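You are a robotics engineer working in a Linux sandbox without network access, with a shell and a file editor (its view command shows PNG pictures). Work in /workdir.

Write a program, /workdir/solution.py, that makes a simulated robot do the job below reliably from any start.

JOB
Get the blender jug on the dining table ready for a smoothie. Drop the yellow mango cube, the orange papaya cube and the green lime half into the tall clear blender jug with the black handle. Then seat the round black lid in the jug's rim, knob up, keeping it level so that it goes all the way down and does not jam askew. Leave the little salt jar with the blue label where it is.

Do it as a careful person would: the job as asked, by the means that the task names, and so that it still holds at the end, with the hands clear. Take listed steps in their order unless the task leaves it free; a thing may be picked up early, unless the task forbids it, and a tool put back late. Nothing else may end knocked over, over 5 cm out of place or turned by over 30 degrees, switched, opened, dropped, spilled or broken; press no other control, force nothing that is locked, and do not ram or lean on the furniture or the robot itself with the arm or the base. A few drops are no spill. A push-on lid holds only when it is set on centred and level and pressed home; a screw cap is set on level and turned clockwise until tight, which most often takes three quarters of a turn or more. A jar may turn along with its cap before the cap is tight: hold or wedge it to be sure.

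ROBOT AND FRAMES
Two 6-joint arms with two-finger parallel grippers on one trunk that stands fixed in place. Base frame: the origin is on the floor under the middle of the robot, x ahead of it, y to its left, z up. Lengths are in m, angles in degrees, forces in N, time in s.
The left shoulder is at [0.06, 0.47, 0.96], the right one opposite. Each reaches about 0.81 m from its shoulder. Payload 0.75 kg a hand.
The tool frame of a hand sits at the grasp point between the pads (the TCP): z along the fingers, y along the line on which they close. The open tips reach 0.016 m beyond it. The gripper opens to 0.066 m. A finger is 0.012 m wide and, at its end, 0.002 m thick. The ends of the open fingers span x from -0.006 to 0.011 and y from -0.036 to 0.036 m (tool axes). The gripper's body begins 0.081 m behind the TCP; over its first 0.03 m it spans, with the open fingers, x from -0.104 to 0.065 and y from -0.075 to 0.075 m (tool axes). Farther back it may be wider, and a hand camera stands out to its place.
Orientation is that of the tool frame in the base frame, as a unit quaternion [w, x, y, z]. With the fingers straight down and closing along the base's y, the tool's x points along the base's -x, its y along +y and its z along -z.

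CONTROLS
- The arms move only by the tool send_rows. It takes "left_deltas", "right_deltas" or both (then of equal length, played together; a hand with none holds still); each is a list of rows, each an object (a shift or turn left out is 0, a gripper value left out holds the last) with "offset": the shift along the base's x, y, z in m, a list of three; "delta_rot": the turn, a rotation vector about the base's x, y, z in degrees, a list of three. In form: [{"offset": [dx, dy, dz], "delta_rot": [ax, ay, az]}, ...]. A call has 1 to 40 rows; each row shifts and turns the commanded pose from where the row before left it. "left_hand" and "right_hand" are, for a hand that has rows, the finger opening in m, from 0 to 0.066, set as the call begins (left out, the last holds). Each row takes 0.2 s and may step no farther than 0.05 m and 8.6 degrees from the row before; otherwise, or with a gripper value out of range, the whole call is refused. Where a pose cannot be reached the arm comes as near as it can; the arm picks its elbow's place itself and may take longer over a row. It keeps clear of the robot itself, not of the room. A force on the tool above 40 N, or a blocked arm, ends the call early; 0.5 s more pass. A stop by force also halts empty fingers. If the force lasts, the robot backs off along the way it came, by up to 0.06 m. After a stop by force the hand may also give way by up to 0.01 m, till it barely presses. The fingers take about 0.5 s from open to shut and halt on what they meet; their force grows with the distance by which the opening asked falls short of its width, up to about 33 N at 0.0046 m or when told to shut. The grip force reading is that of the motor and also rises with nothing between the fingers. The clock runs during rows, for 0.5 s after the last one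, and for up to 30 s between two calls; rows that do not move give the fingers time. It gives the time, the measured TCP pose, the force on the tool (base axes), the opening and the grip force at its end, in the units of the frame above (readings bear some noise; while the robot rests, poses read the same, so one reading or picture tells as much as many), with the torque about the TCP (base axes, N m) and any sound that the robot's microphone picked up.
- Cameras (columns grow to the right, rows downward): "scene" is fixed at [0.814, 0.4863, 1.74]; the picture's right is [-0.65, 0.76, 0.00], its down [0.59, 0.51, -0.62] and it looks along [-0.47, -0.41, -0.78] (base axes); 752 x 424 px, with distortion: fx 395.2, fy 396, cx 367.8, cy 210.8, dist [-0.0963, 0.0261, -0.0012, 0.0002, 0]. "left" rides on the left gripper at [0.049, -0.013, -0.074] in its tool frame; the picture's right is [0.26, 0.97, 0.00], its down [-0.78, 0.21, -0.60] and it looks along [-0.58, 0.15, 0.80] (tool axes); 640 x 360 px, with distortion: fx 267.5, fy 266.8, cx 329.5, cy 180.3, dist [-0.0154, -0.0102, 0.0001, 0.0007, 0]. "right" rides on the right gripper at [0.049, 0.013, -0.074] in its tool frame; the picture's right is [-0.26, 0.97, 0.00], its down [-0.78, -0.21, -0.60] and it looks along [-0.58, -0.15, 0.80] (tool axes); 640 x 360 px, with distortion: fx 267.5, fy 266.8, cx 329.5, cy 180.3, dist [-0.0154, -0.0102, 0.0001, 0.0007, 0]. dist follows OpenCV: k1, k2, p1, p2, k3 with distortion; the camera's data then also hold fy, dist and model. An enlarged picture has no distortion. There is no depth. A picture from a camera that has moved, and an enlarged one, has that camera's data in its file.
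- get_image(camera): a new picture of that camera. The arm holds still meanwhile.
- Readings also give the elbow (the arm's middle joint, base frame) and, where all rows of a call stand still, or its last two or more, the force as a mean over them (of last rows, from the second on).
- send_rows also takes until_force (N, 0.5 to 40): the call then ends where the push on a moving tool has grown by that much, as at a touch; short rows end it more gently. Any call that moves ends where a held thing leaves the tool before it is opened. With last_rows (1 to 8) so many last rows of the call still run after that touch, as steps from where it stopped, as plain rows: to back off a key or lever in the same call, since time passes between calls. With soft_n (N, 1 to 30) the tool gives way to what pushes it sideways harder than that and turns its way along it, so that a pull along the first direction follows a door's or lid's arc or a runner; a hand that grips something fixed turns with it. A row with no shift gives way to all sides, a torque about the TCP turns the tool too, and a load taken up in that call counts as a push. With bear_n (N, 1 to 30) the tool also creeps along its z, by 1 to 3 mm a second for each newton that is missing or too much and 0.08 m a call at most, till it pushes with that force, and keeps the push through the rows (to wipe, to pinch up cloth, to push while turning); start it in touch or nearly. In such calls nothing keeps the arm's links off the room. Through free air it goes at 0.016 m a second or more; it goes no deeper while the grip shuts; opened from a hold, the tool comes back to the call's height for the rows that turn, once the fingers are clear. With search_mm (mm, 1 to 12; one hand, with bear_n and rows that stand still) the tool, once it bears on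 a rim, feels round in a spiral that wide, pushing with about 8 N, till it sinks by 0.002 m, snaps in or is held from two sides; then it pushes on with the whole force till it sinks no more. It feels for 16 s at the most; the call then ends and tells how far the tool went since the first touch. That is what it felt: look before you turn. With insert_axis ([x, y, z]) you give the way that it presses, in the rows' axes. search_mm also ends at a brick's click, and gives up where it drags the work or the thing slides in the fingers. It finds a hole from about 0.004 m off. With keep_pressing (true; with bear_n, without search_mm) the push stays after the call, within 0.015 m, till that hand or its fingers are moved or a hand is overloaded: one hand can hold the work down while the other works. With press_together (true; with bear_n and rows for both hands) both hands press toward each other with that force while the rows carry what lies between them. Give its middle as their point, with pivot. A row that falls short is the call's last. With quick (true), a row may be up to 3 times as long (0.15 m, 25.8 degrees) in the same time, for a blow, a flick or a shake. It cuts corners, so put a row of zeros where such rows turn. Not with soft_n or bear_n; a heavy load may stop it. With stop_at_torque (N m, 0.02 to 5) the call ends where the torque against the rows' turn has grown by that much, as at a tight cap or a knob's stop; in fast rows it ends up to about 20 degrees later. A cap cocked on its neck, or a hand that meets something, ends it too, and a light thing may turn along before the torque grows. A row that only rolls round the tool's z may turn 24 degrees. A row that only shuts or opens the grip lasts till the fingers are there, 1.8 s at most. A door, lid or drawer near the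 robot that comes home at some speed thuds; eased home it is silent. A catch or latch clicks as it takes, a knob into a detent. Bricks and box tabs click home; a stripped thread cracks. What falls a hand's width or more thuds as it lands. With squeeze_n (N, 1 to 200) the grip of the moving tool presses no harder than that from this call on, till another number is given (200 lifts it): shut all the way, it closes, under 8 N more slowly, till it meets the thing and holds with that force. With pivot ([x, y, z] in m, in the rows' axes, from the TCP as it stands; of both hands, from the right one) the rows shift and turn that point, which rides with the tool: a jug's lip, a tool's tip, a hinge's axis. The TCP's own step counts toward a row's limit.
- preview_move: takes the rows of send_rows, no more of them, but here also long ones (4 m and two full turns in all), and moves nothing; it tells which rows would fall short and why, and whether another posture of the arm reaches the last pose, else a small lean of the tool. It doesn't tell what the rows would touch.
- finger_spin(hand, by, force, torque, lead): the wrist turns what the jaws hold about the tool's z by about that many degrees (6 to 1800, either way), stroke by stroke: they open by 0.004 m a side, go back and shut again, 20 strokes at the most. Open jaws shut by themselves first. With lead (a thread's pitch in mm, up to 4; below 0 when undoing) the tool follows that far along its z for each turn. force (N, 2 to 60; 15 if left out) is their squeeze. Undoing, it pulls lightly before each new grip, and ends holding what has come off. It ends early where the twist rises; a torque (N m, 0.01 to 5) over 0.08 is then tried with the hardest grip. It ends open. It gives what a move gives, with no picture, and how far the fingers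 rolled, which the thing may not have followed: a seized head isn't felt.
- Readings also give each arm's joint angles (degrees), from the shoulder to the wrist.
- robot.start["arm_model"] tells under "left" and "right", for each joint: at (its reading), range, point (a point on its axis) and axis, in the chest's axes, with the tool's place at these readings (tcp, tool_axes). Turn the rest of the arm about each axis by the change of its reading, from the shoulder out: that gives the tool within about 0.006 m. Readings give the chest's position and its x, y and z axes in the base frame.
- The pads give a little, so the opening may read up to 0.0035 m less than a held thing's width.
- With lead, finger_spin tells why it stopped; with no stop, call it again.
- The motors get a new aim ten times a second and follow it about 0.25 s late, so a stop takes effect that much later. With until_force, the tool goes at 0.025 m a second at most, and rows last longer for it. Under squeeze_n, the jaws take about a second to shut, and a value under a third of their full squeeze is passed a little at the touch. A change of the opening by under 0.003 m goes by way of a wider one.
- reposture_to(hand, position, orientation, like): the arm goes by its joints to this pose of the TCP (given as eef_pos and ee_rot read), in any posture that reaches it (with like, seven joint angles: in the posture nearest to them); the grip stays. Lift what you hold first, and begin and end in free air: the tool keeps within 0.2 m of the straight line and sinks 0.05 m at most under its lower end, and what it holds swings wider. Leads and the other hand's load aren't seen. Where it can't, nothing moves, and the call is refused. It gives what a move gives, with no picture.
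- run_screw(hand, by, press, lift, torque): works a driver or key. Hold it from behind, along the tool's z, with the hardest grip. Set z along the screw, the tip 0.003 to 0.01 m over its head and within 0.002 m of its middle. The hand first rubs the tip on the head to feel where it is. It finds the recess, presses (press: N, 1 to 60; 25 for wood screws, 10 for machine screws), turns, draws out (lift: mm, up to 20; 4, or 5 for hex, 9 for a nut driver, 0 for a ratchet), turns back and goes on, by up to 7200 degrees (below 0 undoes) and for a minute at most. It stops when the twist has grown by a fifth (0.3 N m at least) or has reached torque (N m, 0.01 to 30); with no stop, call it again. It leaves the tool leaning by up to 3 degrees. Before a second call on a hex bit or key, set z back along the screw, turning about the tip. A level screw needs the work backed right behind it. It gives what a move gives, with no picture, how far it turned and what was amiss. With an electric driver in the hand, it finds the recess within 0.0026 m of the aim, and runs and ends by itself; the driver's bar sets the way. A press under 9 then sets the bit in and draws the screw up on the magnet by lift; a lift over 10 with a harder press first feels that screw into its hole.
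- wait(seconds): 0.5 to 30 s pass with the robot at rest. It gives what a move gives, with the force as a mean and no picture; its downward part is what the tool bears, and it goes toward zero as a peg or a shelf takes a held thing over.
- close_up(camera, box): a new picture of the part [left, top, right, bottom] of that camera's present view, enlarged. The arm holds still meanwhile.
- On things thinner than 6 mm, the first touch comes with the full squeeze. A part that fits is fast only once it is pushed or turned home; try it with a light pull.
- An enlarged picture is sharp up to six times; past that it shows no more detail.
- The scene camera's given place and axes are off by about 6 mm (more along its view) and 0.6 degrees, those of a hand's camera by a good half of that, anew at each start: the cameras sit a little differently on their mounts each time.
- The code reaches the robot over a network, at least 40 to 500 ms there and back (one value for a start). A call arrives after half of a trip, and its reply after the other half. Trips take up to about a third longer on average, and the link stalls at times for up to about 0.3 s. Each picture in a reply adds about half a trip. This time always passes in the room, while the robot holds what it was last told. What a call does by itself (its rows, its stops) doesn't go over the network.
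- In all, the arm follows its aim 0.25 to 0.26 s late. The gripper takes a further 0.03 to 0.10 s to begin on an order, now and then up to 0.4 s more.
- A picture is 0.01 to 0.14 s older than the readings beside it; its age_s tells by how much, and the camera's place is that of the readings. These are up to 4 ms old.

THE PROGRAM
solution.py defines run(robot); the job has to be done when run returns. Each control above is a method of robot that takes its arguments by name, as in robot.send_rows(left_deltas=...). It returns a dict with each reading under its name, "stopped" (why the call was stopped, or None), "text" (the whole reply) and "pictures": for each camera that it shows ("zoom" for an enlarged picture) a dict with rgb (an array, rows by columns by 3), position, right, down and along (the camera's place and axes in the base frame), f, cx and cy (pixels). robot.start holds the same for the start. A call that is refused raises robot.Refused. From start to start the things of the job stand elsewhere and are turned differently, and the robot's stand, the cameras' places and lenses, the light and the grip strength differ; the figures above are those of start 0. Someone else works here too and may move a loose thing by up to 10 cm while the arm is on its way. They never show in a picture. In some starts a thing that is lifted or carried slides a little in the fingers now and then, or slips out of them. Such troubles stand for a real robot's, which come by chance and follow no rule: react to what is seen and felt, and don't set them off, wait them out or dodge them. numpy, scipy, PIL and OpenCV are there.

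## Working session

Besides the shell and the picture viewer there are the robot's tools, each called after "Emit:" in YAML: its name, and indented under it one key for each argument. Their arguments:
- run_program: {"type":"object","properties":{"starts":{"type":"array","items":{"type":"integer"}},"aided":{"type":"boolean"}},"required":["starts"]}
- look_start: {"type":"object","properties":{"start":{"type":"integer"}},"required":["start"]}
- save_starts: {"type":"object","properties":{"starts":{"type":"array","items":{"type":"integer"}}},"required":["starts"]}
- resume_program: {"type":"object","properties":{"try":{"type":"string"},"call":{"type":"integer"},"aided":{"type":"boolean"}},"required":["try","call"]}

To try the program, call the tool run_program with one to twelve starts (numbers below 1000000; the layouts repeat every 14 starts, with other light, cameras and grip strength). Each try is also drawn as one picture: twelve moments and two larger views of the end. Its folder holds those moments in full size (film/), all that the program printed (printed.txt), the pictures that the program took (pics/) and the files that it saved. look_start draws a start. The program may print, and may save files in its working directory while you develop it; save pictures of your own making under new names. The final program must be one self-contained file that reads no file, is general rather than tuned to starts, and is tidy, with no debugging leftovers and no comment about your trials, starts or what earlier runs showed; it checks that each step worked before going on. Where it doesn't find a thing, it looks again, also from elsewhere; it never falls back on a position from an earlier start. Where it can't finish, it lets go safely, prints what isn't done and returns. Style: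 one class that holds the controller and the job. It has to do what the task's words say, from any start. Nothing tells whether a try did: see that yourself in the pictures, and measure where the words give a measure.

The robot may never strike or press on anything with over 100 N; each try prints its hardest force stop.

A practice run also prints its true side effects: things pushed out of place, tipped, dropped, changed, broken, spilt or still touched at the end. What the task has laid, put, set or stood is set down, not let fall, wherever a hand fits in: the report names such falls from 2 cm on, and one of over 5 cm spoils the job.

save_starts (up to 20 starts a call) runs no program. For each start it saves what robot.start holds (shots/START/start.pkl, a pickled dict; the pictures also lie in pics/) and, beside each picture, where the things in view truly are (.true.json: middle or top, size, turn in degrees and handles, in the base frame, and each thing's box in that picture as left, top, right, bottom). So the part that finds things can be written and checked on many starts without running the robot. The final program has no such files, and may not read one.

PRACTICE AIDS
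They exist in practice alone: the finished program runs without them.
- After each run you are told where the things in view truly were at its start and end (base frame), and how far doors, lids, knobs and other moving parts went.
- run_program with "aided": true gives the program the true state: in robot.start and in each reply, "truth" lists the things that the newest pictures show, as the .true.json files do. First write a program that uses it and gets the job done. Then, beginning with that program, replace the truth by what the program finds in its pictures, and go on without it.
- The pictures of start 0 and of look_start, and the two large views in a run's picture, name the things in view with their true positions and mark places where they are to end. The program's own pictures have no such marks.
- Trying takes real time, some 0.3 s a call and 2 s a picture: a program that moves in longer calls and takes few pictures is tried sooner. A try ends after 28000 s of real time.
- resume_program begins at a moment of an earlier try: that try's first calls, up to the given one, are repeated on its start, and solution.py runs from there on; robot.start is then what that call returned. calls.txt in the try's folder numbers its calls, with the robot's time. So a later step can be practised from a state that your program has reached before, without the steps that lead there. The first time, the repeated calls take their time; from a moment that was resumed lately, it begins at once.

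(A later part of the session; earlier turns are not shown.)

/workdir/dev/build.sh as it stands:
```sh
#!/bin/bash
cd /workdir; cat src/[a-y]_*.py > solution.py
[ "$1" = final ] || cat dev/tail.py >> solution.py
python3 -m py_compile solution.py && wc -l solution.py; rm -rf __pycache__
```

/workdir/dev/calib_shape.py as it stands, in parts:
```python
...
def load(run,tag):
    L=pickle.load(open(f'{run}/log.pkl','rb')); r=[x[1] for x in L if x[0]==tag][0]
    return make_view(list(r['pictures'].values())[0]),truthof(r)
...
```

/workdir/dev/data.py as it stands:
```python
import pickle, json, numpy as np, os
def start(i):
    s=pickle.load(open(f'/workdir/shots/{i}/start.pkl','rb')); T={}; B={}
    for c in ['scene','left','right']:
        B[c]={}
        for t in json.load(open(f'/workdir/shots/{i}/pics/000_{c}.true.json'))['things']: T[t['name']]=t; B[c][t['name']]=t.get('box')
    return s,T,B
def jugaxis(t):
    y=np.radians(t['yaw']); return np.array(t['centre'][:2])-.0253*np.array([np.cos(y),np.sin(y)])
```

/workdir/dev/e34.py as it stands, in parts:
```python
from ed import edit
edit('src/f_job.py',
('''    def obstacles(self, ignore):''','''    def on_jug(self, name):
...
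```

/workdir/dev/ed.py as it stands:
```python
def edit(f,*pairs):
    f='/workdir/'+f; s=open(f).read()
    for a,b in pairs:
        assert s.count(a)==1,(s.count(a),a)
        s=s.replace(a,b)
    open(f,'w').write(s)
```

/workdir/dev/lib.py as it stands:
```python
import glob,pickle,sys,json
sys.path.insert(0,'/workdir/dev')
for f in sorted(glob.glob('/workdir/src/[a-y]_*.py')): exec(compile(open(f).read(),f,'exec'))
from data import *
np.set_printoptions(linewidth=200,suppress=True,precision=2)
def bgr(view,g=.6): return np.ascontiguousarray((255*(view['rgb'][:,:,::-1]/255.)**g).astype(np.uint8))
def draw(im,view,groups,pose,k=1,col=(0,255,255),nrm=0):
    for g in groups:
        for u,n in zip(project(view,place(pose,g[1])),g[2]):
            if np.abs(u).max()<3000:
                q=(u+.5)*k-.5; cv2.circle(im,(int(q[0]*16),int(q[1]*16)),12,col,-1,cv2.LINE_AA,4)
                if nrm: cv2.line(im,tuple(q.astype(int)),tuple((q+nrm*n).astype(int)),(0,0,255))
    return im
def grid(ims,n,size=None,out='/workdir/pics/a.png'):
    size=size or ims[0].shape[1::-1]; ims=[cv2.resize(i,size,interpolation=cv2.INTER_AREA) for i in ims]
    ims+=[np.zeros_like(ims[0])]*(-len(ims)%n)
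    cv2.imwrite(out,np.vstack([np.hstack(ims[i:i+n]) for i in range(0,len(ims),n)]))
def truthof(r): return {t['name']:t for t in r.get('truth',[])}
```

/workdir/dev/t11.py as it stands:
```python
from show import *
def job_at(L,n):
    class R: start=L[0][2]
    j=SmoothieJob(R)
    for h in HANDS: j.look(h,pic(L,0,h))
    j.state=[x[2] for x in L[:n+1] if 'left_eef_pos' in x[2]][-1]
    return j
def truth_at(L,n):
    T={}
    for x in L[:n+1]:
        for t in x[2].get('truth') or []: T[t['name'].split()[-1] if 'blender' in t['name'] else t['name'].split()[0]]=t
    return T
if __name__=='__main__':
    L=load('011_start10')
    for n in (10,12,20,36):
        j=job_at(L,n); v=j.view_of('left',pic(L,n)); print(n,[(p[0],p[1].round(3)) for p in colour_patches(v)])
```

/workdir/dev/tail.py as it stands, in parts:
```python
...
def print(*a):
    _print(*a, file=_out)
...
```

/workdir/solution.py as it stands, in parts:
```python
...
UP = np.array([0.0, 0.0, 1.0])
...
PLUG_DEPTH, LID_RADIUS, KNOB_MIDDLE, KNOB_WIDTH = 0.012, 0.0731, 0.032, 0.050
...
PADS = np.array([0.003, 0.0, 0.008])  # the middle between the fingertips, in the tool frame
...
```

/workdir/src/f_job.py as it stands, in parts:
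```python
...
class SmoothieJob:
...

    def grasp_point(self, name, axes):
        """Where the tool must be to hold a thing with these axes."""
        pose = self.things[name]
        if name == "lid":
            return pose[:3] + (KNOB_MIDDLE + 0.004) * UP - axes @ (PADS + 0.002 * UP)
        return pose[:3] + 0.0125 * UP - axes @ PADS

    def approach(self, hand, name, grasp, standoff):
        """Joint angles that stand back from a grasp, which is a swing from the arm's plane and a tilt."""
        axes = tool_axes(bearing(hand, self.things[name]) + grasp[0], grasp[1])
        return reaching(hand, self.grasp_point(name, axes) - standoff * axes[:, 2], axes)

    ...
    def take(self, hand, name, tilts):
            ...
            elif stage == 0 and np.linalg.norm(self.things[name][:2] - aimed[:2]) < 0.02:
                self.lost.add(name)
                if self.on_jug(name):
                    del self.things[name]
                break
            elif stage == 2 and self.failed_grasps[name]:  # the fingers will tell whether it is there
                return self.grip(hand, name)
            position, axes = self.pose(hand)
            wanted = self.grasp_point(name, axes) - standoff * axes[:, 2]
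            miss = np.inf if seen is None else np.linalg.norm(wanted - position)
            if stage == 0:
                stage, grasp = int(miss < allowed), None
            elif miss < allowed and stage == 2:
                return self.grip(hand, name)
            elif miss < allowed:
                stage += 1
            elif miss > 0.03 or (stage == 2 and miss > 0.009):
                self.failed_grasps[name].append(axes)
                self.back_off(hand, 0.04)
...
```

```bash
cd /workdir; for r in 024_start27 024_start13; do echo == $r; sed -n '/DROP lime/,$p' runs/$r/trace.txt | cut -c1-190 | head -32; done; python3 - <<'E'
import pickle
for run,c in (('024_start27',84),('024_start13',112)):
    L=pickle.load(open(f'runs/{run}/log.pkl','rb'))
    for i in range(c-6,c+3):
        n,kw,r=L[i]
        if 'left_joint angles' in r:
            print(i,n,[ (k,len(v)) for k,v in kw.items() if 'deltas' in k], r.get('stopped'), r['left_joint angles'], [l for l in r['text'].split('\n') if 'reach' in l])
E
```

```text
== 024_start27
   .. call 79 heard thud DROP lime z 1.05 r 12 tilt 45 jug moved (0.0 0.0 0.0)
[ 79 t118.0] release l at (596.5 73.4 1044.3) tilt 44 jug est (-1.8 -12.7 0.0) shift (-15.1 -19.0 -4.6)
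[ 85 t133.8] regain_posture !! l calls 1 joints (-64.6 28.0 81.6 -0.4 16.0 -0.3) cmd (-64.7 25.5 80.8 -0.0 16.1 -0.6) None
[ 88 t138.4] move l ok=True calls 5 at (333.4 -116.0 924.0) err (-0.4 0.3 2.4)
[ 90 t138.4] look_closely l lid NOT SEEN 0.46 96
[ 90 t138.4] take lid FAILED
[ 96 t157.8] look_closely l lid tilt 61 in tool (20.2 1.7 116.0) vs true (-4.9 -1.3 -13.4) lean/yaw (2.4 4.1 0.0) share 0.64
[100 t167.2] move l ok=True calls 4 at (359.8 -170.3 874.4) err (-1.1 0.5 -0.2)
[101 t167.2] look_closely l lid tilt 53 in tool (1.5 10.4 41.7) vs true (3.5 3.4 -16.2) lean/yaw (4.6 -2.8 0.0) share 0.80
[104 t170.3] look_closely l lid tilt 53 in tool (-2.1 -0.5 41.6) vs true (3.4 3.0 -16.7) lean/yaw (4.7 -2.5 0.0) share 0.73
[109 t182.4] move l ok=True calls 5 at (384.2 -196.8 849.8) err (1.5 -1.3 2.6)
[110 t182.4] look_closely l lid tilt 53 in tool (-0.6 -0.8 1.6) vs true (4.9 -0.3 -14.5) lean/yaw (6.7 -1.9 0.0) share 0.68
[112 t188.8] grip lid -> True width 0.0516
[119 t201.3] post_watcher right (-12.0 2.7 1.7) (2.9 3.6) scene (-4.8 -12.4 -0.9) (0.2 0.9) 0.91/115 0.92/121
[123 t209.9] measure_lid (-6.8 -8.7 59.6)(-0.5 0.1) TRUE (-7.3 -8.9 61.5) tilt 1 | r (-6.8 -8.7 59.6)(-0.5 0.1) 0.90/105 0.79/163 | s None 0.79/163 0.78/18
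[130 t218.1] measure_lid (0.5 -1.2 19.8)(0.1 0.3) TRUE (0.7 -0.9 19.5) tilt 0 | r (0.5 -1.2 19.8)(0.1 0.3) 0.94/96 0.79/141 | s None 0.79/141 0.78/18
[133 t222.7] measure_lid (2.2 1.4 -1.3)(0.7 0.0) TRUE (0.7 0.1 -0.5) tilt 0 | r (2.2 1.4 -1.3)(0.7 0.0) 0.93/92 0.79/110 | s None 0.79/110 0.79/19
[136 t226.0] measure_lid (1.3 1.9 -1.6)(0.3 0.1) TRUE (-0.3 1.1 0.5) tilt 0 | r (1.3 1.9 -1.6)(0.3 0.1) 0.94/92 0.77/108 | s None 0.77/108 0.80/20
[137 t228.2] press_lid_home -> True
[138 t229.5] release l at (593.2 86.0 1045.9) tilt 55 jug est (2.6 -7.2 -10.7) shift (-15.1 -19.0 -4.6)
[142 t235.7] measure_lid (-1.5 0.4 -1.6)(-0.1 -0.7) TRUE (-0.3 0.1 -0.5) tilt 0 | r (1.7 1.9 -2.6)(0.5 -0.3) 0.93/124 0.73/102 | s (-4.7 2.6 2.2)(-0.4 -1.2) 0.96/120 0.79/81
The lid is seated.
pictures 59 calls 143 time 241.2
== 024_start13
   .. call 77 heard thud DROP lime z 1.05 r 13 tilt 40 jug moved (1.0 0.0 0.0)
[ 77 t136.8] release l at (586.6 85.0 1045.8) tilt 40 jug est (-16.8 0.8 0.0) shift (-25.8 -3.3 6.6)
[ 84 t154.4] find lime -> True calls 5 in_jug {'mango', 'lime', 'papaya'}
[ 89 t164.0] look_closely l lid tilt 52 in tool (-25.1 70.3 193.6) vs true (0.3 5.9 -19.5) lean/yaw (5.3 -2.8 0.0) share 0.85
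[ 89 t164.0] take lid FAILED
[ 94 t177.5] look_closely r lid tilt 25 in tool (0.7 0.9 120.3) vs true (-2.3 6.3 -1.5) lean/yaw (3.2 4.7 0.0) share 0.85
[ 96 t180.8] look_closely r lid tilt 25 in tool (2.4 -6.8 36.0) vs true (-3.4 -0.7 -0.2) lean/yaw (4.3 2.1 0.0) share 0.88
[ 98 t182.8] look_closely r lid tilt 25 in tool (-2.9 -0.6 40.9) vs true (-0.1 -0.5 0.3) lean/yaw (4.6 3.7 0.0) share 0.85
[100 t186.3] look_closely r lid tilt 25 in tool (1.7 -1.8 0.2) vs true (-2.0 -3.0 0.4) lean/yaw (4.2 1.5 0.0) share 0.86
[102 t191.2] grip lid -> True width 0.0508
[105 t201.8] release r at (391.3 103.7 868.6) tilt 26 jug est (-1.2 -6.2 0.0) shift (-10.3 -10.1 6.6)
[106 t203.9] put_down -> True
[111 t215.9] look_closely l lid tilt 47 in tool (6.4 3.1 122.1) vs true (-5.7 0.5 -16.3) lean/yaw (4.1 -0.9 -0.0) share 0.91
[113 t220.6] regain_posture !! l calls 1 joints (-49.0 -14.5 131.6 -1.8 16.5 1.7) cmd (-49.0 -15.9 130.9 -1.9 16.4 1.9) None
[116 t228.4] move l ok=True calls 5 at (355.6 132.2 875.1) err (-0.1 -1.2 0.8)
[117 t228.4] look_closely l lid tilt 49 in tool (-2.6 0.6 39.0) vs true (-4.6 -1.2 -12.7) lean/yaw (4.6 -0.6 0.0) share 0.86
[121 t234.8] look_closely l lid tilt 49 in tool (-0.8 1.4 -0.9) vs true (-3.4 -1.3 -10.5) lean/yaw (4.8 -0.4 -0.0) share 0.83
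[123 t240.1] grip lid -> True width 0.05
[130 t250.5] post_watcher right (-13.1 4.4 2.8) (3.2 3.8) scene (-6.6 -3.2 -3.0) (0.5 -1.4) 0.85/209 0.91/222
[134 t259.8] measure_lid (-11.9 -7.5 55.7)(-1.6 1.0) TRUE (-11.3 -7.9 57.5) tilt 2 | r (-12.7 -7.7 56.0)(-1.5 0.9) 0.96/117 0.84/167 | s (-9.5 -4.6 58.9)(-1.3 1.4) 0.94/84 0.89/168
[137 t262.6] measure_lid (1.3 -0.8 46.7)(0.0 -0.2) TRUE (0.7 -0.9 48.5) tilt 0 | r (2.0 -0.8 46.4)(0.1 -0.5) 0.91/109 0.84/166 | s (2.4 1.5 49.0)(0.3 0.3) 0.92/83 0.87/155
[143 t270.3] measure_lid (-0.2 1.0 20.6)(0.2 0.3) TRUE (-0.3 0.1 22.5) tilt 0 | r (-1.5 0.1 21.5)(0.5 0.3) 0.95/98 0.81/144 | s (1.5 3.3 23.3)(0.3 0.7) 0.94/85 0.87/138
[146 t275.4] measure_lid (-0.2 -1.6 -1.8)(0.2 0.1) TRUE (-0.3 -1.9 -0.5) tilt 0 | r (0.6 -0.8 -2.4)(0.6 -0.3) 0.93/92 0.78/107 | s (1.7 1.0 1.4)(0.3 0.6) 0.94/83 0.84/110
[149 t278.8] measure_lid (-2.4 -0.1 -1.0)(-0.2 0.5) TRUE (-2.3 -0.9 0.5) tilt 1 | r (-2.6 0.0 -0.9)(0.2 0.3) 0.94/92 0.74/103 | s (-0.3 2.5 2.3)(-0.1 1.0) 0.94/83 0.85/112
[150 t281.6] press_lid_home -> True
[151 t283.1] release l at (591.1 87.0 1044.8) tilt 50 jug est (3.1 0.7 -10.6) shift (-16.3 -8.0 6.6)
[155 t289.8] measure_lid (-1.9 -0.4 -1.5)(0.1 0.1) TRUE (-2.3 -0.9 -0.5) tilt 0 | r (-0.6 0.4 -2.4)(0.4 -0.5) 0.91/120 0.77/106 | s (-0.8 1.2 0.2)(0.1 0.5) 0.95/122 0.85/111
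The lid is seated.
pictures 65 calls 156 time 296.0
79 send_rows [('left_deltas', 2)] None [36.5, 37.1, 0.0, 48.5, -0.3, 50.1, 0.0] []
80 send_rows [('left_deltas', 7)] None [36.6, 38.9, 0.0, 37.7, -0.2, 59.2, 0.0] []
81 send_rows [('left_deltas', 21)] None [0.0, -19.2, 0.0, 88.1, -0.3, 110.3, 0.2] []
84 send_rows [('left_deltas', 30)] None [64.5, 33.4, 0.0, 88.3, 10.6, 0.6, -10.3] ["left hand out of reach, approached as far as the arm can: row 29 (row 29: the arm can't take that pose from this posture; short by 0.01 m and 2.0 degrees)"]
85 reposture_to [] None [64.6, 28.1, 0.0, 81.5, 0.4, 16.1, 0.3] []
86 send_rows [('left_deltas', 8)] None [65.2, 35.0, 0.0, 87.5, 0.6, -1.8, -0.8] []
106 send_rows [('right_deltas', 6)] None [-0.8, -21.3, 0.0, 89.0, -2.7, 110.1, 2.6] []
107 send_rows [('right_deltas', 26)] None [-0.8, -21.3, 0.0, 89.0, -2.7, 110.1, 2.6] []
109 send_rows [('left_deltas', 20)] None [48.6, -7.9, 0.0, 138.5, 18.1, 2.0, -18.4] []
112 send_rows [('left_deltas', 8)] None [48.7, -7.4, 0.0, 138.5, 20.5, 1.6, -20.7] ["left hand out of reach, approached as far as the arm can: row 1 (row 1: the arm can't take that pose from this posture; short by 0.004 m and 0.0 degrees)"]
113 reposture_to [] None [49.0, -14.4, 0.0, 131.6, 1.8, 16.4, -1.7] []
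114 send_rows [('left_deltas', 19)] None [49.0, 12.4, 0.0, 131.5, -0.3, -12.4, 0.4] []
```

```bash
cd /workdir; ls runs/024_start27/pics | sed -n 1,200p | tr '\n' ' '; sed -n 84,98p runs/024_start27/calls.txt | cut -c1-120; cat dev/replay.py; cat dev/show.py
```

```text
000_left.json 000_left.png 000_right.json 000_right.png 000_scene.json 000_scene.png 001_scene.json 001_scene.png 002_zoom.json 002_zoom.png 003_scene.json 003_scene.png 004_scene.json 004_scene.png 006_scene.json 006_scene.png 007_left.json 007_left.png 009_left.json 009_left.png 014_left.json 014_left.png 016_left.json 016_left.png 020_left.json 020_left.png 027_scene.json 027_scene.png 029_scene.json 029_scene.png 034_scene.json 034_scene.png 035_scene.json 035_scene.png 039_scene.json 039_scene.png 040_left.json 040_left.png 042_left.json 042_left.png 046_left.json 046_left.png 050_left.json 050_left.png 053_left.json 053_left.png 059_scene.json 059_scene.png 061_scene.json 061_scene.png 066_scene.json 066_scene.png 067_scene.json 067_scene.png 069_scene.json 069_scene.png 070_left.json 070_left.png 072_scene.json 072_scene.png 073_left.json 073_left.png 075_left.json 075_left.png 078_left.json 078_left.png 081_left.json 081_left.png 083_left.json 083_left.png 090_scene.json 090_scene.png 092_scene.json 092_scene.png 097_scene.json 097_scene.png 098_scene.json 098_scene.png 105_scene.json 105_scene.png 106_left.json 106_left.png 109_scene.json 109_scene.png 113_scene.json 113_scene.png 114_left.json 114_left.png 120_left.json 120_left.png 123_left.json 123_left.png 130_left.json 130_left.png 135_scene.json 135_scene.png 138_right.json 138_right.png 139_zoom.json 139_zoom.png 140_zoom.json 140_zoom.png 144_zoom.json 144_zoom.png 145_zoom.json 145_zoom.png 151_zoom.json 151_zoom.png 152_zoom.json 152_zoom.png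 155_zoom.json 155_zoom.png 156_zoom.json 156_zoom.png 158_zoom.json 158_zoom.png 159_zoom.json 159_zoom.png 165_zoom.json 165_zoom.png 166_zoom.json 166_zoom.png 84 132.7 s send_rows
85 133.8 s reposture_to
86 136.2 s send_rows
87 137.3 s send_rows
88 138.4 s send_rows
89 138.6 s get_image
90 138.9 s get_image
91 148.9 s send_rows
92 149.1 s get_image
93 156.7 s send_rows
94 157.8 s send_rows
95 157.9 s get_image
96 158.2 s get_image
97 164.0 s send_rows
98 165.1 s send_rows
from t11 import *
class Stop(Exception): pass
class Replay:
    class Refused(Exception): pass
    def __init__(s,run,until):
        s.L=load(run); s.n=0; s.until=until; s.start=s.fill(s.L[0][2])
    def fill(s,r):
        return dict(r,pictures={c:filled(p) for c,p in r['pictures'].items()}) if r.get('pictures') else r
    def __getattr__(s,name):
        def call(**kw):
            s.n+=1
            if s.n>s.until or s.n>=len(s.L): raise Stop()
            if s.L[s.n][0]!=name: print('DIVERGED',s.n,name,s.L[s.n][0]); raise Stop()
            return s.fill(s.L[s.n][2])
        return call
def replay(run,until,hook=None):
    r=Replay(run,until); j=SmoothieJob(r)
    if hook: hook(j)
    try: j.run()
    except Stop: pass
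    return j
# usage: show.py run call call ... : pictures taken at those calls
from lib import *
def load(run):
    d=(glob.glob(f'/workdir/runs/{run}/') or glob.glob(f'/workdir/runs/{run}*/'))[0]; L=pickle.load(open(d+'log.pkl','rb'))
    files=[f for f in sorted(glob.glob(d+'pics/*.png')) if not os.path.basename(f).startswith('000')]
    for n,x in enumerate(L):
        for c,p in (x[2].get('pictures') or {}).items(): p['file']=d+f'pics/000_{c}.png' if n==0 else files.pop(0)
    return L
def filled(p): return dict(p,rgb=cv2.imread(p['file'])[:,:,::-1].copy())
def pic(L,n,cam=None):
    P=L[n][2]['pictures']; return filled(P[cam] if cam else list(P.values())[0])
if __name__=='__main__':
    L=load(sys.argv[1]); ims=[]
    if len(sys.argv)==2: print(' '.join(f"{n}:{x[0][0]}{x[1].get('camera','')[:1]}" for n,x in enumerate(L) if x[2].get('pictures'))); sys.exit()
    for a in sys.argv[2:]:
        im=bgr(make_view(pic(L,int(a),'scene' if a=='0' else None)),.75); cv2.putText(im,a,(5,25),0,.8,(0,255,255),2); ims.append(im)
    grid(ims,min(3,len(ims)) if len(ims)!=4 else 2,(640,360))
```

```bash
cd /workdir/dev; cat lib.py | head -40; python3 show.py 024_start27 90 96 101 110; ls -t /tmp/*.png /workdir/dev/*.png 2>/dev/null | head -3
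```

```text
import glob,pickle,sys,json
sys.path.insert(0,'/workdir/dev')
for f in sorted(glob.glob('/workdir/src/[a-y]_*.py')): exec(compile(open(f).read(),f,'exec'))
from data import *
np.set_printoptions(linewidth=200,suppress=True,precision=2)
def bgr(view,g=.6): return np.ascontiguousarray((255*(view['rgb'][:,:,::-1]/255.)**g).astype(np.uint8))
def draw(im,view,groups,pose,k=1,col=(0,255,255),nrm=0):
    for g in groups:
        for u,n in zip(project(view,place(pose,g[1])),g[2]):
            if np.abs(u).max()<3000:
                q=(u+.5)*k-.5; cv2.circle(im,(int(q[0]*16),int(q[1]*16)),12,col,-1,cv2.LINE_AA,4)
                if nrm: cv2.line(im,tuple(q.astype(int)),tuple((q+nrm*n).astype(int)),(0,0,255))
    return im
def grid(ims,n,size=None,out='/workdir/pics/a.png'):
    size=size or ims[0].shape[1::-1]; ims=[cv2.resize(i,size,interpolation=cv2.INTER_AREA) for i in ims]
    ims+=[np.zeros_like(ims[0])]*(-len(ims)%n)
    cv2.imwrite(out,np.vstack([np.hstack(ims[i:i+n]) for i in range(0,len(ims),n)]))
def truthof(r): return {t['name']:t for t in r.get('truth',[])}
```

View /workdir/pics/a.png

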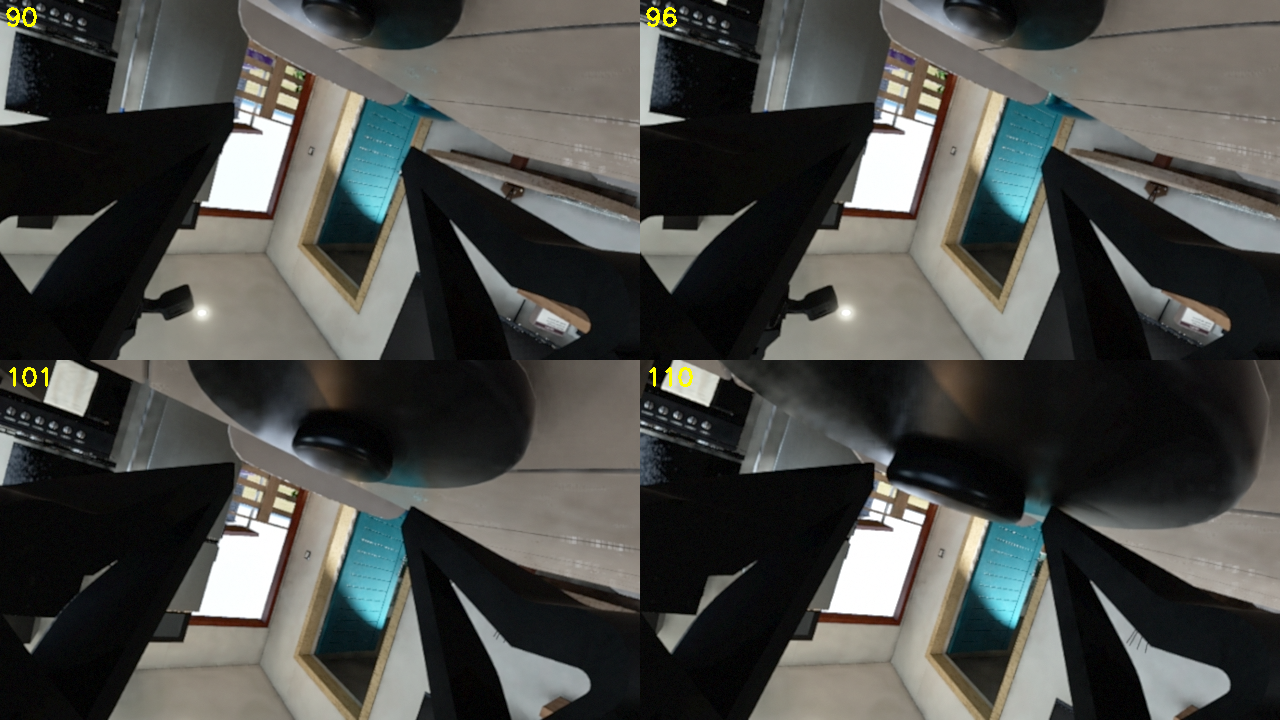

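```bash
cd /workdir; python3 - <<'E'
import glob,re,collections,numpy as np
C=collections.defaultdict(list)
for f in sorted(glob.glob('runs/0*/trace.txt')):
    if int(f[5:8])<16: continue
    for line in open(f):
        m=re.search(r'look_closely (\w) (\w+) tilt (\d+) in tool \(([-\d. ]+)\).*share ([\d.]+)',line)
        if m:
            v=np.array(m.group(4).split(),float)
            if v[2]>90: C['lid' if m.group(2)=='lid' else 'fruit'].append((int(m.group(3)),*v,float(m.group(5))))
        if 'NOT SEEN' in line: print(f,line.rstrip())
np.set_printoptions(precision=2,suppress=True)
for k,v in C.items():
    v=np.array(v); print(k,len(v),'x pct',np.percentile(v[:,1],[1,10,50,90,99]),'share pct',np.percentile(v[:,4],[1,10,50]))
v=np.array(C['lid'])
for lo,hi in ((0,44),(44,52),(52,56),(56,70)):
    s=v[(v[:,0]>=lo)&(v[:,0]<hi)]; print(lo,hi,len(s),'x',s[:,1].mean().round(1),'share',np.sort(s[:,4])[:5],np.median(s[:,4]))
E
```

```text
runs/017_start19/trace.txt [ 56 t 85.3] look_closely l lime NOT SEEN 0.89 58
runs/017_start19/trace.txt [ 60 t 89.0] look_closely l lime NOT SEEN 0.66 82
runs/018_start109/trace.txt [ 68 t106.2] look_closely r lid NOT SEEN 0.59 40
runs/020_start115/trace.txt [ 96 t153.3] look_closely r lid NOT SEEN 0.69 40
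runs/022_start27/trace.txt [179 t319.4] look_closely l lid NOT SEEN 0.00 0
runs/022_start6/trace.txt [148 t228.0] look_closely r lid NOT SEEN 0.00 0
runs/022_start6/trace.txt [161 t252.6] look_closely r lid NOT SEEN 0.00 0
runs/024_start27/trace.txt [ 90 t138.4] look_closely l lid NOT SEEN 0.46 96
fruit 192 x pct [-15.35  -8.55   0.8   12.19  21.96] share pct [0.63 0.85 0.91]
lid 76 x pct [-20.98 -11.55   1.5   12.4   18.7 ] share pct [0.64 0.76 0.86]
0 44 14 x -4.8 share [0.83 0.85 0.85 0.88 0.88] 0.895
44 52 30 x 2.4 share [0.8  0.81 0.81 0.83 0.84] 0.88
52 56 16 x -4.0 share [0.64 0.65 0.67 0.74 0.74] 0.81
56 70 16 x 6.0 share [0.63 0.64 0.72 0.8  0.81] 0.835
```

```bash
cd /workdir/dev; python3 - <<'E'
from ed import edit
edit('src/f_job.py',
('''    def grasp_point(self, name, axes):
        """Where the tool must be to hold a thing with these axes."""
        pose = self.things[name]
        if name == "lid":
            return pose[:3] + (KNOB_MIDDLE + 0.004) * UP - axes @ (PADS + 0.002 * UP)
        return pose[:3] + 0.0125 * UP - axes @ PADS
''','''    def grasp_point(self, name, axes, standoff=0.0):
        """Where the tool must be to hold a thing with these axes, or to stand back and have it well in view."""
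        foot = self.things[name][:3] - axes @ (-0.3 * max(standoff - 0.04, 0), 0.0, standoff)
        if name == "lid":
            return foot + (KNOB_MIDDLE + 0.004) * UP - axes @ (PADS + 0.002 * UP)
        return foot + 0.0125 * UP - axes @ PADS
'''),
('''self.grasp_point(name, axes) - standoff * axes[:, 2], axes)''','''self.grasp_point(name, axes, standoff), axes)'''),
('''            wanted = self.grasp_point(name, axes) - standoff * axes[:, 2]
            miss = np.inf if seen is None else np.linalg.norm(wanted - position)
''','''            miss = np.inf if seen is None else np.linalg.norm(self.grasp_point(name, axes, standoff) - position)
'''),
)
E
./build.sh; echo "FAULTS='D'" >> ../solution.py; cat faults.py >> ../solution.py; python3 -m py_compile ../solution.py; rm -rf ../__pycache__
```

```text
1483 solution.py
```

Emit:
run_program:
  starts: [27,6,3,10]
  aided: true

```text
start 27: the program ran to its end; ended at 299 s after 189 calls; force stops 0; side effects: none; picture: runs/025_start27/film.png
truly, at the start (base frame, m): mango chunk middle [0.37, 0.374, 0.831], turned -138.0 degrees; blender jug middle [0.616, 0.07, 0.923], turned -39.0 degrees; papaya chunk middle [0.636, 0.36, 0.831], turned -100.0 degrees; lime half middle [0.295, 0.409, 0.833], turned -143.0 degrees; blender lid middle [0.382, -0.204, 0.839], turned -30.0 degrees
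truly, at the end (base frame, m): mango chunk middle [0.574, 0.064, 0.858], turned 43.0 degrees; blender jug middle [0.616, 0.07, 0.923], turned -39.0 degrees; papaya chunk middle [0.573, 0.107, 0.86], turned 67.0 degrees; lime half middle [0.618, 0.068, 0.869], turned -130.0 degrees; blender lid middle [0.595, 0.089, 1.032], turned 12.0 degrees
!! INJECTED short call 14
[ 15 t 16.6] regain_posture !! l calls 1 joints (-16.9 5.4 122.6 0.7 53.9 28.8) cmd (-17.0 3.6 122.0 0.6 54.0 29.0) None
!! INJECTED short call 34
[ 35 t 53.6] regain_posture !! l calls 1 joints (6.5 20.8 59.0 -20.9 102.9 50.0) cmd (6.6 20.6 57.9 -21.0 103.2 49.8) None
[ 73 t102.3] grip papaya -> False width 0.0657
[ 73 t102.3] take papaya FAILED
!! INJECTED short call 94
[ 95 t135.2] regain_posture !! l calls 1 joints (4.3 53.5 55.0 -46.6 77.7 103.8) cmd (4.3 50.6 55.0 -46.9 78.0 103.3) None
!! INJECTED short call 117
[118 t169.6] regain_posture !! l calls 1 joints (-12.7 -8.5 139.9 -0.0 49.2 0.2) cmd (-12.7 -10.0 139.2 0.1 49.4 0.1) None
!! INJECTED short call 138
[139 t208.7] regain_posture !! l calls 1 joints (-34.3 7.5 85.8 -0.5 60.6 0.1) cmd (-34.0 7.0 84.9 -0.5 60.9 0.2) None
!! INJECTED short call 163
[164 t260.2] regain_posture !! l calls 1 joints (-36.0 6.9 78.6 -0.7 43.6 0.7) cmd (-36.1 6.5 77.8 -0.5 43.4 0.2) None
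[168 t266.1] measure_lid (-9.8 4.8 57.4)(-0.3 0.1) TRUE (-13.3 4.1 58.5) tilt 0 | r (-9.8 4.8 57.4)(-0.3 0.1) 0.92/119 0.79/163 | 
[171 t269.7] measure_lid (-3.8 -1.7 19.9)(0.5 0.6) TRUE (-2.3 -0.9 19.5) tilt 0 | r (-3.8 -1.7 19.9)(0.5 0.6) 0.95/100 0.78/138 | 
[174 t272.2] measure_lid (-0.3 0.3 18.1)(0.3 0.1) TRUE (0.7 1.1 17.5) tilt 0 | r (-0.3 0.3 18.1)(0.3 0.1) 0.95/100 0.80/140 | s No
[177 t276.4] measure_lid (4.1 2.0 -1.4)(0.7 -0.2) TRUE (2.7 2.1 -0.5) tilt 0 | r (4.1 2.0 -1.4)(0.7 -0.2) 0.95/96 0.76/107 | s Non
[180 t279.6] measure_lid (0.4 2.6 -0.0)(-0.1 0.2) TRUE (-0.3 3.1 0.5) tilt 1 | r (0.4 2.6 -0.0)(-0.1 0.2) 0.93/96 0.75/105 | s Non
!! INJECTED short call 187
[188 t294.8] regain_posture !! r calls 1 joints (23.6 7.3 55.1 0.1 106.1 0.1) cmd (23.4 7.4 53.8 0.1 106.5 0.1) None
The lid is seated.
pictures 73 calls 189 time 298.7

start 6: the program ran to its end; ended at 215 s after 148 calls; force stops 0; side effects: none; picture: runs/025_start6/film.png
truly, at the start (base frame, m): mango chunk middle [0.31, 0.143, 0.831], turned -41.0 degrees; blender jug middle [0.52, -0.019, 0.923], turned -177.0 degrees; papaya chunk middle [0.412, 0.126, 0.831], turned 134.0 degrees; lime half middle [0.3, 0.236, 0.833], turned -86.0 degrees; blender lid middle [0.505, -0.218, 0.839], turned 40.0 degrees
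truly, at the end (base frame, m): mango chunk middle [0.557, 0.012, 0.857], turned 67.0 degrees; blender jug middle [0.52, -0.019, 0.923], turned -177.0 degrees; papaya chunk middle [0.517, 0.004, 0.86], turned -27.0 degrees; lime half middle [0.553, -0.039, 0.863], turned -64.0 degrees; blender lid middle [0.544, -0.02, 1.032], turned 57.0 degrees
!! INJECTED short call 8
[  9 t 13.9] regain_posture !! l calls 1 joints (-18.8 -12.7 105.3 -12.2 81.0 29.5) cmd (-18.7 -13.1 104.3 -12.1 81.3 29.2) None
!! INJECTED short call 28
[ 29 t 43.4] regain_posture !! l calls 1 joints (-45.0 39.7 35.1 0.3 54.6 -0.2) cmd (-45.0 39.4 34.2 -0.0 54.4 0.1) None
!! INJECTED short call 59
[ 60 t 87.0] regain_posture !! l calls 1 joints (-44.7 36.5 44.8 0.2 44.0 -0.2) cmd (-44.8 35.2 43.9 0.2 44.0 -0.2) None
!! INJECTED short call 77
[ 78 t110.4] regain_posture !! l calls 1 joints (-52.8 -2.7 124.6 0.2 61.3 22.8) cmd (-52.7 -4.6 123.9 0.3 61.5 22.7) None
!! INJECTED short call 100
[101 t144.9] regain_posture !! r calls 1 joints (15.1 -12.3 114.9 -0.1 52.3 0.0) cmd (15.0 -13.6 114.1 0.0 52.5 -0.0) None
!! INJECTED short call 120
[121 t182.1] regain_posture !! r calls 1 joints (42.2 9.2 76.7 0.3 40.7 0.0) cmd (42.2 8.2 76.1 0.6 40.5 -0.1) None
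!! INJECTED short call 146
[147 t211.4] regain_posture !! l calls 1 joints (-22.9 -3.5 71.9 -0.0 98.6 0.3) cmd (-23.2 -3.6 71.2 0.0 98.5 0.2) None
The lid is seated.
pictures 56 calls 148 time 215.1

start 3: the program ran to its end; ended at 212 s after 137 calls; force stops 0; side effects: none; picture: runs/025_start3/film.png
truly, at the start (base frame, m): mango chunk middle [0.452, 0.163, 0.831], turned 110.0 degrees; blender jug middle [0.528, -0.008, 0.923], turned 129.0 degrees; papaya chunk middle [0.557, 0.324, 0.831], turned 177.0 degrees; lime half middle [0.37, 0.401, 0.833], turned -126.0 degrees; blender lid middle [0.488, -0.231, 0.839], turned -95.0 degrees
truly, at the end (base frame, m): mango chunk middle [0.575, -0.01, 0.858], turned -63.0 degrees; blender jug middle [0.528, -0.008, 0.923], turned 129.0 degrees; papaya chunk middle [0.542, 0.008, 0.86], turned 112.0 degrees; lime half middle [0.549, -0.048, 0.863], turned -149.0 degrees; blender lid middle [0.543, -0.026, 1.032], turned -82.0 degrees
!! INJECTED short call 13
[ 14 t 18.9] regain_posture !! l calls 1 joints (-31.1 23.8 102.4 -31.3 34.2 60.1) cmd (-31.2 21.9 101.8 -31.4 34.0 60.3) None
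!! INJECTED short call 38
[ 39 t 58.0] regain_posture !! l calls 1 joints (-19.6 19.1 93.3 7.4 52.1 -22.4) cmd (-19.7 16.8 92.2 7.2 52.6 -22.2) None
!! INJECTED short call 65
[ 66 t 99.7] regain_posture !! l calls 1 joints (-5.5 -13.6 101.2 -0.2 92.9 0.1) cmd (-5.3 -13.9 100.1 -0.2 93.5 0.1) None
!! INJECTED short call 86
[ 87 t132.0] regain_posture !! l calls 1 joints (-22.5 9.7 55.7 0.1 85.8 0.0) cmd (-22.7 9.5 54.9 0.4 85.7 -0.1) None
!! INJECTED short call 103
[104 t166.4] regain_posture !! l calls 1 joints (-22.8 -2.5 75.1 0.3 98.9 -0.1) cmd (-22.7 -2.4 73.9 0.1 99.4 -0.0) None
!! INJECTED short call 135
[136 t207.8] regain_posture !! l calls 1 joints (-23.0 -5.9 73.5 0.1 98.0 -0.1) cmd (-23.1 -5.9 72.5 0.1 98.3 -0.0) None
The lid is seated.
pictures 51 calls 137 time 211.6

start 10: the program ran to its end; ended at 197 s after 124 calls; force stops 0; side effects: none; picture: runs/025_start10/film.png
truly, at the start (base frame, m): mango chunk middle [0.403, 0.243, 0.831], turned -27.0 degrees; blender jug middle [0.566, 0.046, 0.923], turned -5.0 degrees; papaya chunk middle [0.49, 0.255, 0.831], turned -48.0 degrees; lime half middle [0.318, 0.364, 0.833], turned -7.0 degrees; blender lid middle [0.359, -0.081, 0.839], turned 101.0 degrees
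truly, at the end (base frame, m): mango chunk middle [0.572, 0.04, 0.857], turned -12.0 degrees; blender jug middle [0.566, 0.046, 0.923], turned -5.0 degrees; papaya chunk middle [0.51, 0.058, 0.858], turned 160.0 degrees; lime half middle [0.55, 0.045, 0.882], turned -50.0 degrees; blender lid middle [0.541, 0.046, 1.032], turned 125.0 degrees
!! INJECTED short call 14
[ 15 t 16.0] regain_posture !! l calls 1 joints (-35.4 13.8 113.7 7.5 40.1 -23.1) cmd (-35.6 11.8 113.1 7.5 40.4 -23.2) None
!! INJECTED short call 33
[ 34 t 51.5] regain_posture !! l calls 1 joints (-15.0 -3.2 89.5 2.1 91.0 -13.2) cmd (-14.9 -3.5 88.5 2.1 91.4 -13.2) None
!! INJECTED short call 53
[ 54 t 83.2] regain_posture !! l calls 1 joints (-41.0 35.0 40.1 -0.6 68.7 0.2) cmd (-40.9 34.5 39.4 -0.7 68.7 0.0) None
!! INJECTED short call 75
[ 76 t119.5] regain_posture !! l calls 1 joints (-41.6 37.1 33.6 0.3 74.1 -0.3) cmd (-41.6 36.7 32.8 0.5 74.2 -0.5) None
!! INJECTED short call 94
[ 95 t153.1] regain_posture !! r calls 1 joints (26.3 -0.2 70.2 -0.1 98.3 0.3) cmd (26.1 -0.2 69.1 0.0 98.7 0.3) None
!! INJECTED short call 122
[123 t193.5] regain_posture !! r calls 1 joints (21.8 -3.5 72.2 -0.4 100.3 0.6) cmd (22.0 -3.5 71.2 -0.4 100.7 0.6) None
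The lid is seated.
pictures 48 calls 124 time 197.3
```

```bash
cd /workdir; sed -n '/release l/,/grip papaya -> True/p' runs/025_start27/trace.txt | cut -c1-170 | head -40; python3 - <<'E'
import pickle
L=pickle.load(open(f'runs/025_start27/log.pkl','rb'))
for i in range(62,76):
    n,kw,r=L[i]
    t=[x for x in r.get('truth') or [] if 'papaya' in x['name']]
    if 'left_joint angles' in r:
        print(i,n,kw.get('left_hand'), r.get('stopped'), r['left_eef_pos'], r['left_gripper_width'], r['left_finger_force'], r['left_ft_force'], t and (t[0]['centre'],t[0]['yaw'],t[0]['tilt']))
E
```

```text
[ 29 t 40.9] release l at (608.6 91.7 1039.6) tilt 45 jug est (13.2 6.2 0.0) shift (0.0 0.0 -4.7)
!! INJECTED short call 34
[ 35 t 53.6] regain_posture !! l calls 1 joints (6.5 20.8 59.0 -20.9 102.9 50.0) cmd (6.6 20.6 57.9 -21.0 103.2 49.8) None
[ 38 t 59.4] look_closely l papaya tilt 40 in tool (-26.9 -24.0 103.7) vs true (-13.0 14.8 2.1) lean/yaw (-0.1 0.0 89.3) share 0.65
[ 41 t 62.4] look_closely l papaya tilt 35 in tool (-25.8 -1.7 116.5) vs true (-17.8 14.2 1.0) lean/yaw (0.1 0.2 75.9) share 0.65
[ 44 t 66.4] look_closely l papaya tilt 35 in tool (-7.3 5.5 41.7) vs true (-11.1 9.1 3.8) lean/yaw (-0.1 0.0 89.7) share 0.57
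[ 47 t 69.6] look_closely l papaya tilt 35 in tool (1.0 1.5 36.6) vs true (-9.4 11.8 6.1) lean/yaw (0.0 0.1 -8.5) share 0.54
[ 51 t 75.1] move l ok=True calls 4 at (626.3 373.6 848.3) err (-0.4 -0.3 1.4)
[ 52 t 75.1] look_closely l papaya tilt 35 in tool (8.3 0.8 -4.1) vs true (-8.6 20.6 6.1) lean/yaw (0.0 0.0 -8.5) share 0.46
[ 58 t 82.9] move l ok=True calls 5 at (628.3 406.6 882.8) err (0.2 0.9 3.2)
[ 59 t 82.9] look_closely l papaya tilt 35 in tool (-4.8 -2.3 45.2) vs true (-10.5 14.7 7.6) lean/yaw (-0.0 0.1 171.6) share 0.55
[ 62 t 85.9] look_closely l papaya tilt 35 in tool (4.9 1.7 35.2) vs true (-10.1 20.6 7.6) lean/yaw (0.0 0.0 171.6) share 0.52
[ 64 t 88.0] look_closely l papaya tilt 35 in tool (-3.8 -1.4 42.7) vs true (-10.8 15.2 7.3) lean/yaw (0.0 0.0 172.0) share 0.54
[ 67 t 91.6] look_closely l papaya tilt 35 in tool (6.2 1.2 -4.4) vs true (-9.6 22.5 7.3) lean/yaw (0.0 0.0 172.0) share 0.45
[ 70 t 94.5] look_closely l papaya tilt 35 in tool (2.7 0.1 -0.3) vs true (-9.7 24.8 7.3) lean/yaw (0.0 0.0 172.0) share 0.45
[ 73 t102.3] release l at (629.2 412.1 898.0) tilt 36 jug est (-6.9 26.0 0.0) shift (-19.9 19.7 -4.7)
[ 73 t102.3] grip papaya -> False width 0.0657
[ 73 t102.3] take papaya FAILED
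[ 79 t115.0] look_closely l papaya tilt 35 in tool (-35.8 -8.5 133.9) vs true (-17.2 6.3 -7.5) lean/yaw (0.1 0.0 3.5) share 0.65
[ 82 t119.2] look_closely l papaya tilt 45 in tool (-11.9 4.7 50.1) vs true (-11.1 -8.6 -6.3) lean/yaw (-0.0 -0.0 80.9) share 0.69
[ 84 t121.0] look_closely l papaya tilt 45 in tool (0.0 1.5 36.4) vs true (-9.8 -4.7 -4.6) lean/yaw (-0.0 -0.0 83.1) share 0.58
[ 86 t123.3] look_closely l papaya tilt 45 in tool (-2.5 2.2 4.7) vs true (-6.3 -10.3 -5.6) lean/yaw (0.2 0.1 79.9) share 0.62
[ 91 t129.5] move l ok=True calls 5 at (630.5 353.4 833.9) err (1.0 0.2 -0.7)
[ 92 t129.5] look_closely l papaya tilt 44 in tool (-0.3 -0.4 -0.4) vs true (-5.7 -10.0 -5.9) lean/yaw (0.2 0.0 79.6) share 0.65
!! INJECTED short call 94
[ 95 t135.2] regain_posture !! l calls 1 joints (4.3 53.5 55.0 -46.6 77.7 103.8) cmd (4.3 50.6 55.0 -46.9 78.0 103.3) None
[ 95 t135.2] grip papaya -> True width 0.0243
[101 t148.2] release l at (582.2 92.3 1046.8) tilt 39 jug est (-14.7 7.2 0.0) shift (-27.4 0.8 -4.7)
[108 t159.3] look_closely l lime tilt 0 in tool (-41.3 14.3 131.1) vs true (-1.1 16.9 -9.9) lean/yaw (0.1 0.1 0.0) share 0.92
[111 t161.3] look_closely l lime tilt 1 in tool (-25.9 -2.2 110.8) vs true (-3.0 14.2 -8.7) lean/yaw (0.1 0.0 -0.0) share 0.91
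[113 t164.0] look_closely l lime tilt 0 in tool (-2.2 -6.5 35.9) vs true (-1.5 7.1 -3.4) lean/yaw (0.1 0.0 0.0) share 0.83
[116 t166.5] look_closely l lime tilt 0 in tool (1.0 1.7 40.4) vs true (-1.1 8.0 -2.7) lean/yaw (0.1 0.1 0.0) share 0.89
!! INJECTED short call 117
[118 t169.6] regain_posture !! l calls 1 joints (-12.7 -8.5 139.9 -0.0 49.2 0.2) cmd (-12.7 -10.0 139.2 0.1 49.4 0.1) None
[121 t174.2] look_closely l lime tilt 0 in tool (-2.9 -4.0 1.8) vs true (0.0 3.9 -2.7) lean/yaw (0.0 0.1 0.0) share 0.82
[123 t176.1] look_closely l lime tilt 0 in tool (-0.7 -0.2 2.2) vs true (0.1 4.2 -1.7) lean/yaw (0.1 0.1 0.0) share 0.83
[125 t181.1] grip lime -> True width 0.0475
[129 t191.3] move l ok=True calls 4 at (582.6 93.4 1102.0) err (0.6 0.4 2.0)
[130 t191.3] rim_from_fruit correction (0.0 0.0 -0.0) tool-rim (0.6 0.4 77.0) TRUE (-16.3 6.1 82.0)
[132 t194.1] rim_from_fruit correction (0.0 0.0 -0.0) tool-rim (0.5 0.0 20.1) TRUE (-17.3 5.1 23.0)
63 send_rows None None [0.6273, 0.4051, 0.8807] 0.0661 0.1 [9.7, 0.8, -4.3] ([0.636, 0.36, 0.831], -100.0, 0)
65 send_rows None None [0.6267, 0.377, 0.8502] 0.0661 0.1 [4.7, 0.9, 4.6] ([0.636, 0.36, 0.831], -100.0, 0)
66 send_rows None None [0.625, 0.3771, 0.848] 0.0661 0.0 [-1.7, -0.2, 2.5] ([0.636, 0.36, 0.831], -100.0, 0)
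68 send_rows None None [0.6244, 0.3846, 0.8439] 0.0661 0.1 [-25.3, -2.3, 1.0] ([0.636, 0.36, 0.831], -100.0, 0)
69 send_rows None None [0.6263, 0.3846, 0.8494] 0.0661 0.0 [8.1, 0.4, -5.7] ([0.636, 0.36, 0.831], -100.0, 0)
71 send_rows 0.0 None [0.6286, 0.3845, 0.8524] 0.0 18.9 [25.8, 2.0, -3.7] ([0.636, 0.36, 0.831], -100.0, 0)
72 send_rows None None [0.6287, 0.4111, 0.8948] 0.0 19.6 [0.5, -0.1, -7.7] ([0.636, 0.36, 0.831], -100.0, 0)
73 send_rows 0.066 None [0.6292, 0.4121, 0.898] 0.0657 0.0 [-1.7, -0.3, -6.6] ([0.636, 0.36, 0.831], -100.0, 0)
74 send_rows None None [0.2949, 0.4689, 1.1708] 0.0657 0.0 [9.2, -0.5, 6.2] ([0.636, 0.36, 0.831], -100.0, 0)
```

```bash
cd /workdir/dev; python3 show.py 025_start27 38 44 52 70 79 92; grep -h "look_closely l papaya" ../runs/0{17,21,22,24}_start27/trace.txt | cut -c1-150
```

```text
[ 33 t 49.4] look_closely l papaya tilt 40 in tool (6.2 -22.7 124.8) vs true (-11.1 4.2 -8.2) lean/yaw (0.0 -0.0 0.6) share 0.63
[ 39 t 56.8] look_closely l papaya tilt 45 in tool (-10.7 2.5 46.6) vs true (-10.2 -8.3 -6.6) lean/yaw (-0.0 0.1 80.2) share 0.68
[ 41 t 58.4] look_closely l papaya tilt 45 in tool (-2.3 1.9 45.3) vs true (-8.2 -12.7 -10.0) lean/yaw (0.2 0.1 74.1) share 0.65
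[ 43 t 60.2] look_closely l papaya tilt 45 in tool (0.6 0.4 40.0) vs true (-7.2 -13.8 -11.1) lean/yaw (0.1 0.1 71.7) share 0.66
[ 49 t 66.9] look_closely l papaya tilt 45 in tool (-0.0 1.7 -1.5) vs true (-4.3 -13.9 -7.8) lean/yaw (-0.3 0.1 72.8) share 0.71
[ 55 t 94.5] look_closely l papaya tilt 40 in tool (-1.0 -18.8 121.2) vs true (-12.0 1.9 -9.8) lean/yaw (0.1 0.0 -0.2) share 0.66
[ 58 t 99.0] look_closely l papaya tilt 45 in tool (-11.3 2.5 55.8) vs true (-8.3 -17.7 -12.3) lean/yaw (0.1 0.2 169.3) share 0.71
[ 60 t100.8] look_closely l papaya tilt 45 in tool (-0.2 3.9 38.1) vs true (-6.0 -17.1 -12.4) lean/yaw (0.1 0.1 165.7) share 0.71
[ 66 t107.7] look_closely l papaya tilt 45 in tool (-0.1 2.2 0.2) vs true (-3.4 -16.9 -8.8) lean/yaw (-0.0 0.2 -15.5) share 0.68
[ 36 t 56.6] look_closely l papaya tilt 40 in tool (4.8 -23.3 126.1) vs true (-11.5 3.7 -8.7) lean/yaw (0.1 -0.0 0.7) share 0.63
[ 38 t 60.8] look_closely l papaya tilt 44 in tool (-10.6 2.4 46.0) vs true (-10.4 -7.5 -6.6) lean/yaw (-0.0 0.1 81.6) share 0.68
[ 40 t 62.9] look_closely l papaya tilt 45 in tool (-1.1 1.2 47.6) vs true (-7.8 -13.7 -11.1) lean/yaw (0.0 -0.0 171.1) share 0.65
[ 42 t 64.8] look_closely l papaya tilt 45 in tool (-0.4 0.6 42.1) vs true (-6.8 -15.9 -12.4) lean/yaw (0.1 0.2 -12.6) share 0.69
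[ 48 t 71.9] look_closely l papaya tilt 45 in tool (-0.1 1.6 0.4) vs true (-2.9 -17.1 -8.9) lean/yaw (-0.0 0.2 -17.1) share 0.68
[ 34 t 50.0] look_closely l papaya tilt 40 in tool (5.1 -22.4 127.3) vs true (-12.1 4.4 -8.4) lean/yaw (0.1 -0.0 0.4) share 0.63
[ 36 t 53.4] look_closely l papaya tilt 45 in tool (-9.6 -1.5 46.9) vs true (-10.6 -7.3 -6.6) lean/yaw (-0.0 0.0 80.9) share 0.68
[ 39 t 56.1] look_closely l papaya tilt 45 in tool (-0.5 -0.1 36.5) vs true (-9.9 -5.2 -4.8) lean/yaw (-0.1 -0.1 82.9) share 0.63
[ 43 t 60.8] look_closely l papaya tilt 45 in tool (-4.2 2.8 5.0) vs true (-6.0 -11.9 -5.9) lean/yaw (0.2 0.2 78.5) share 0.65
[ 45 t 62.6] look_closely l papaya tilt 45 in tool (1.5 3.0 2.2) vs true (-4.4 -13.6 -7.8) lean/yaw (-0.1 0.2 73.2) share 0.69
```

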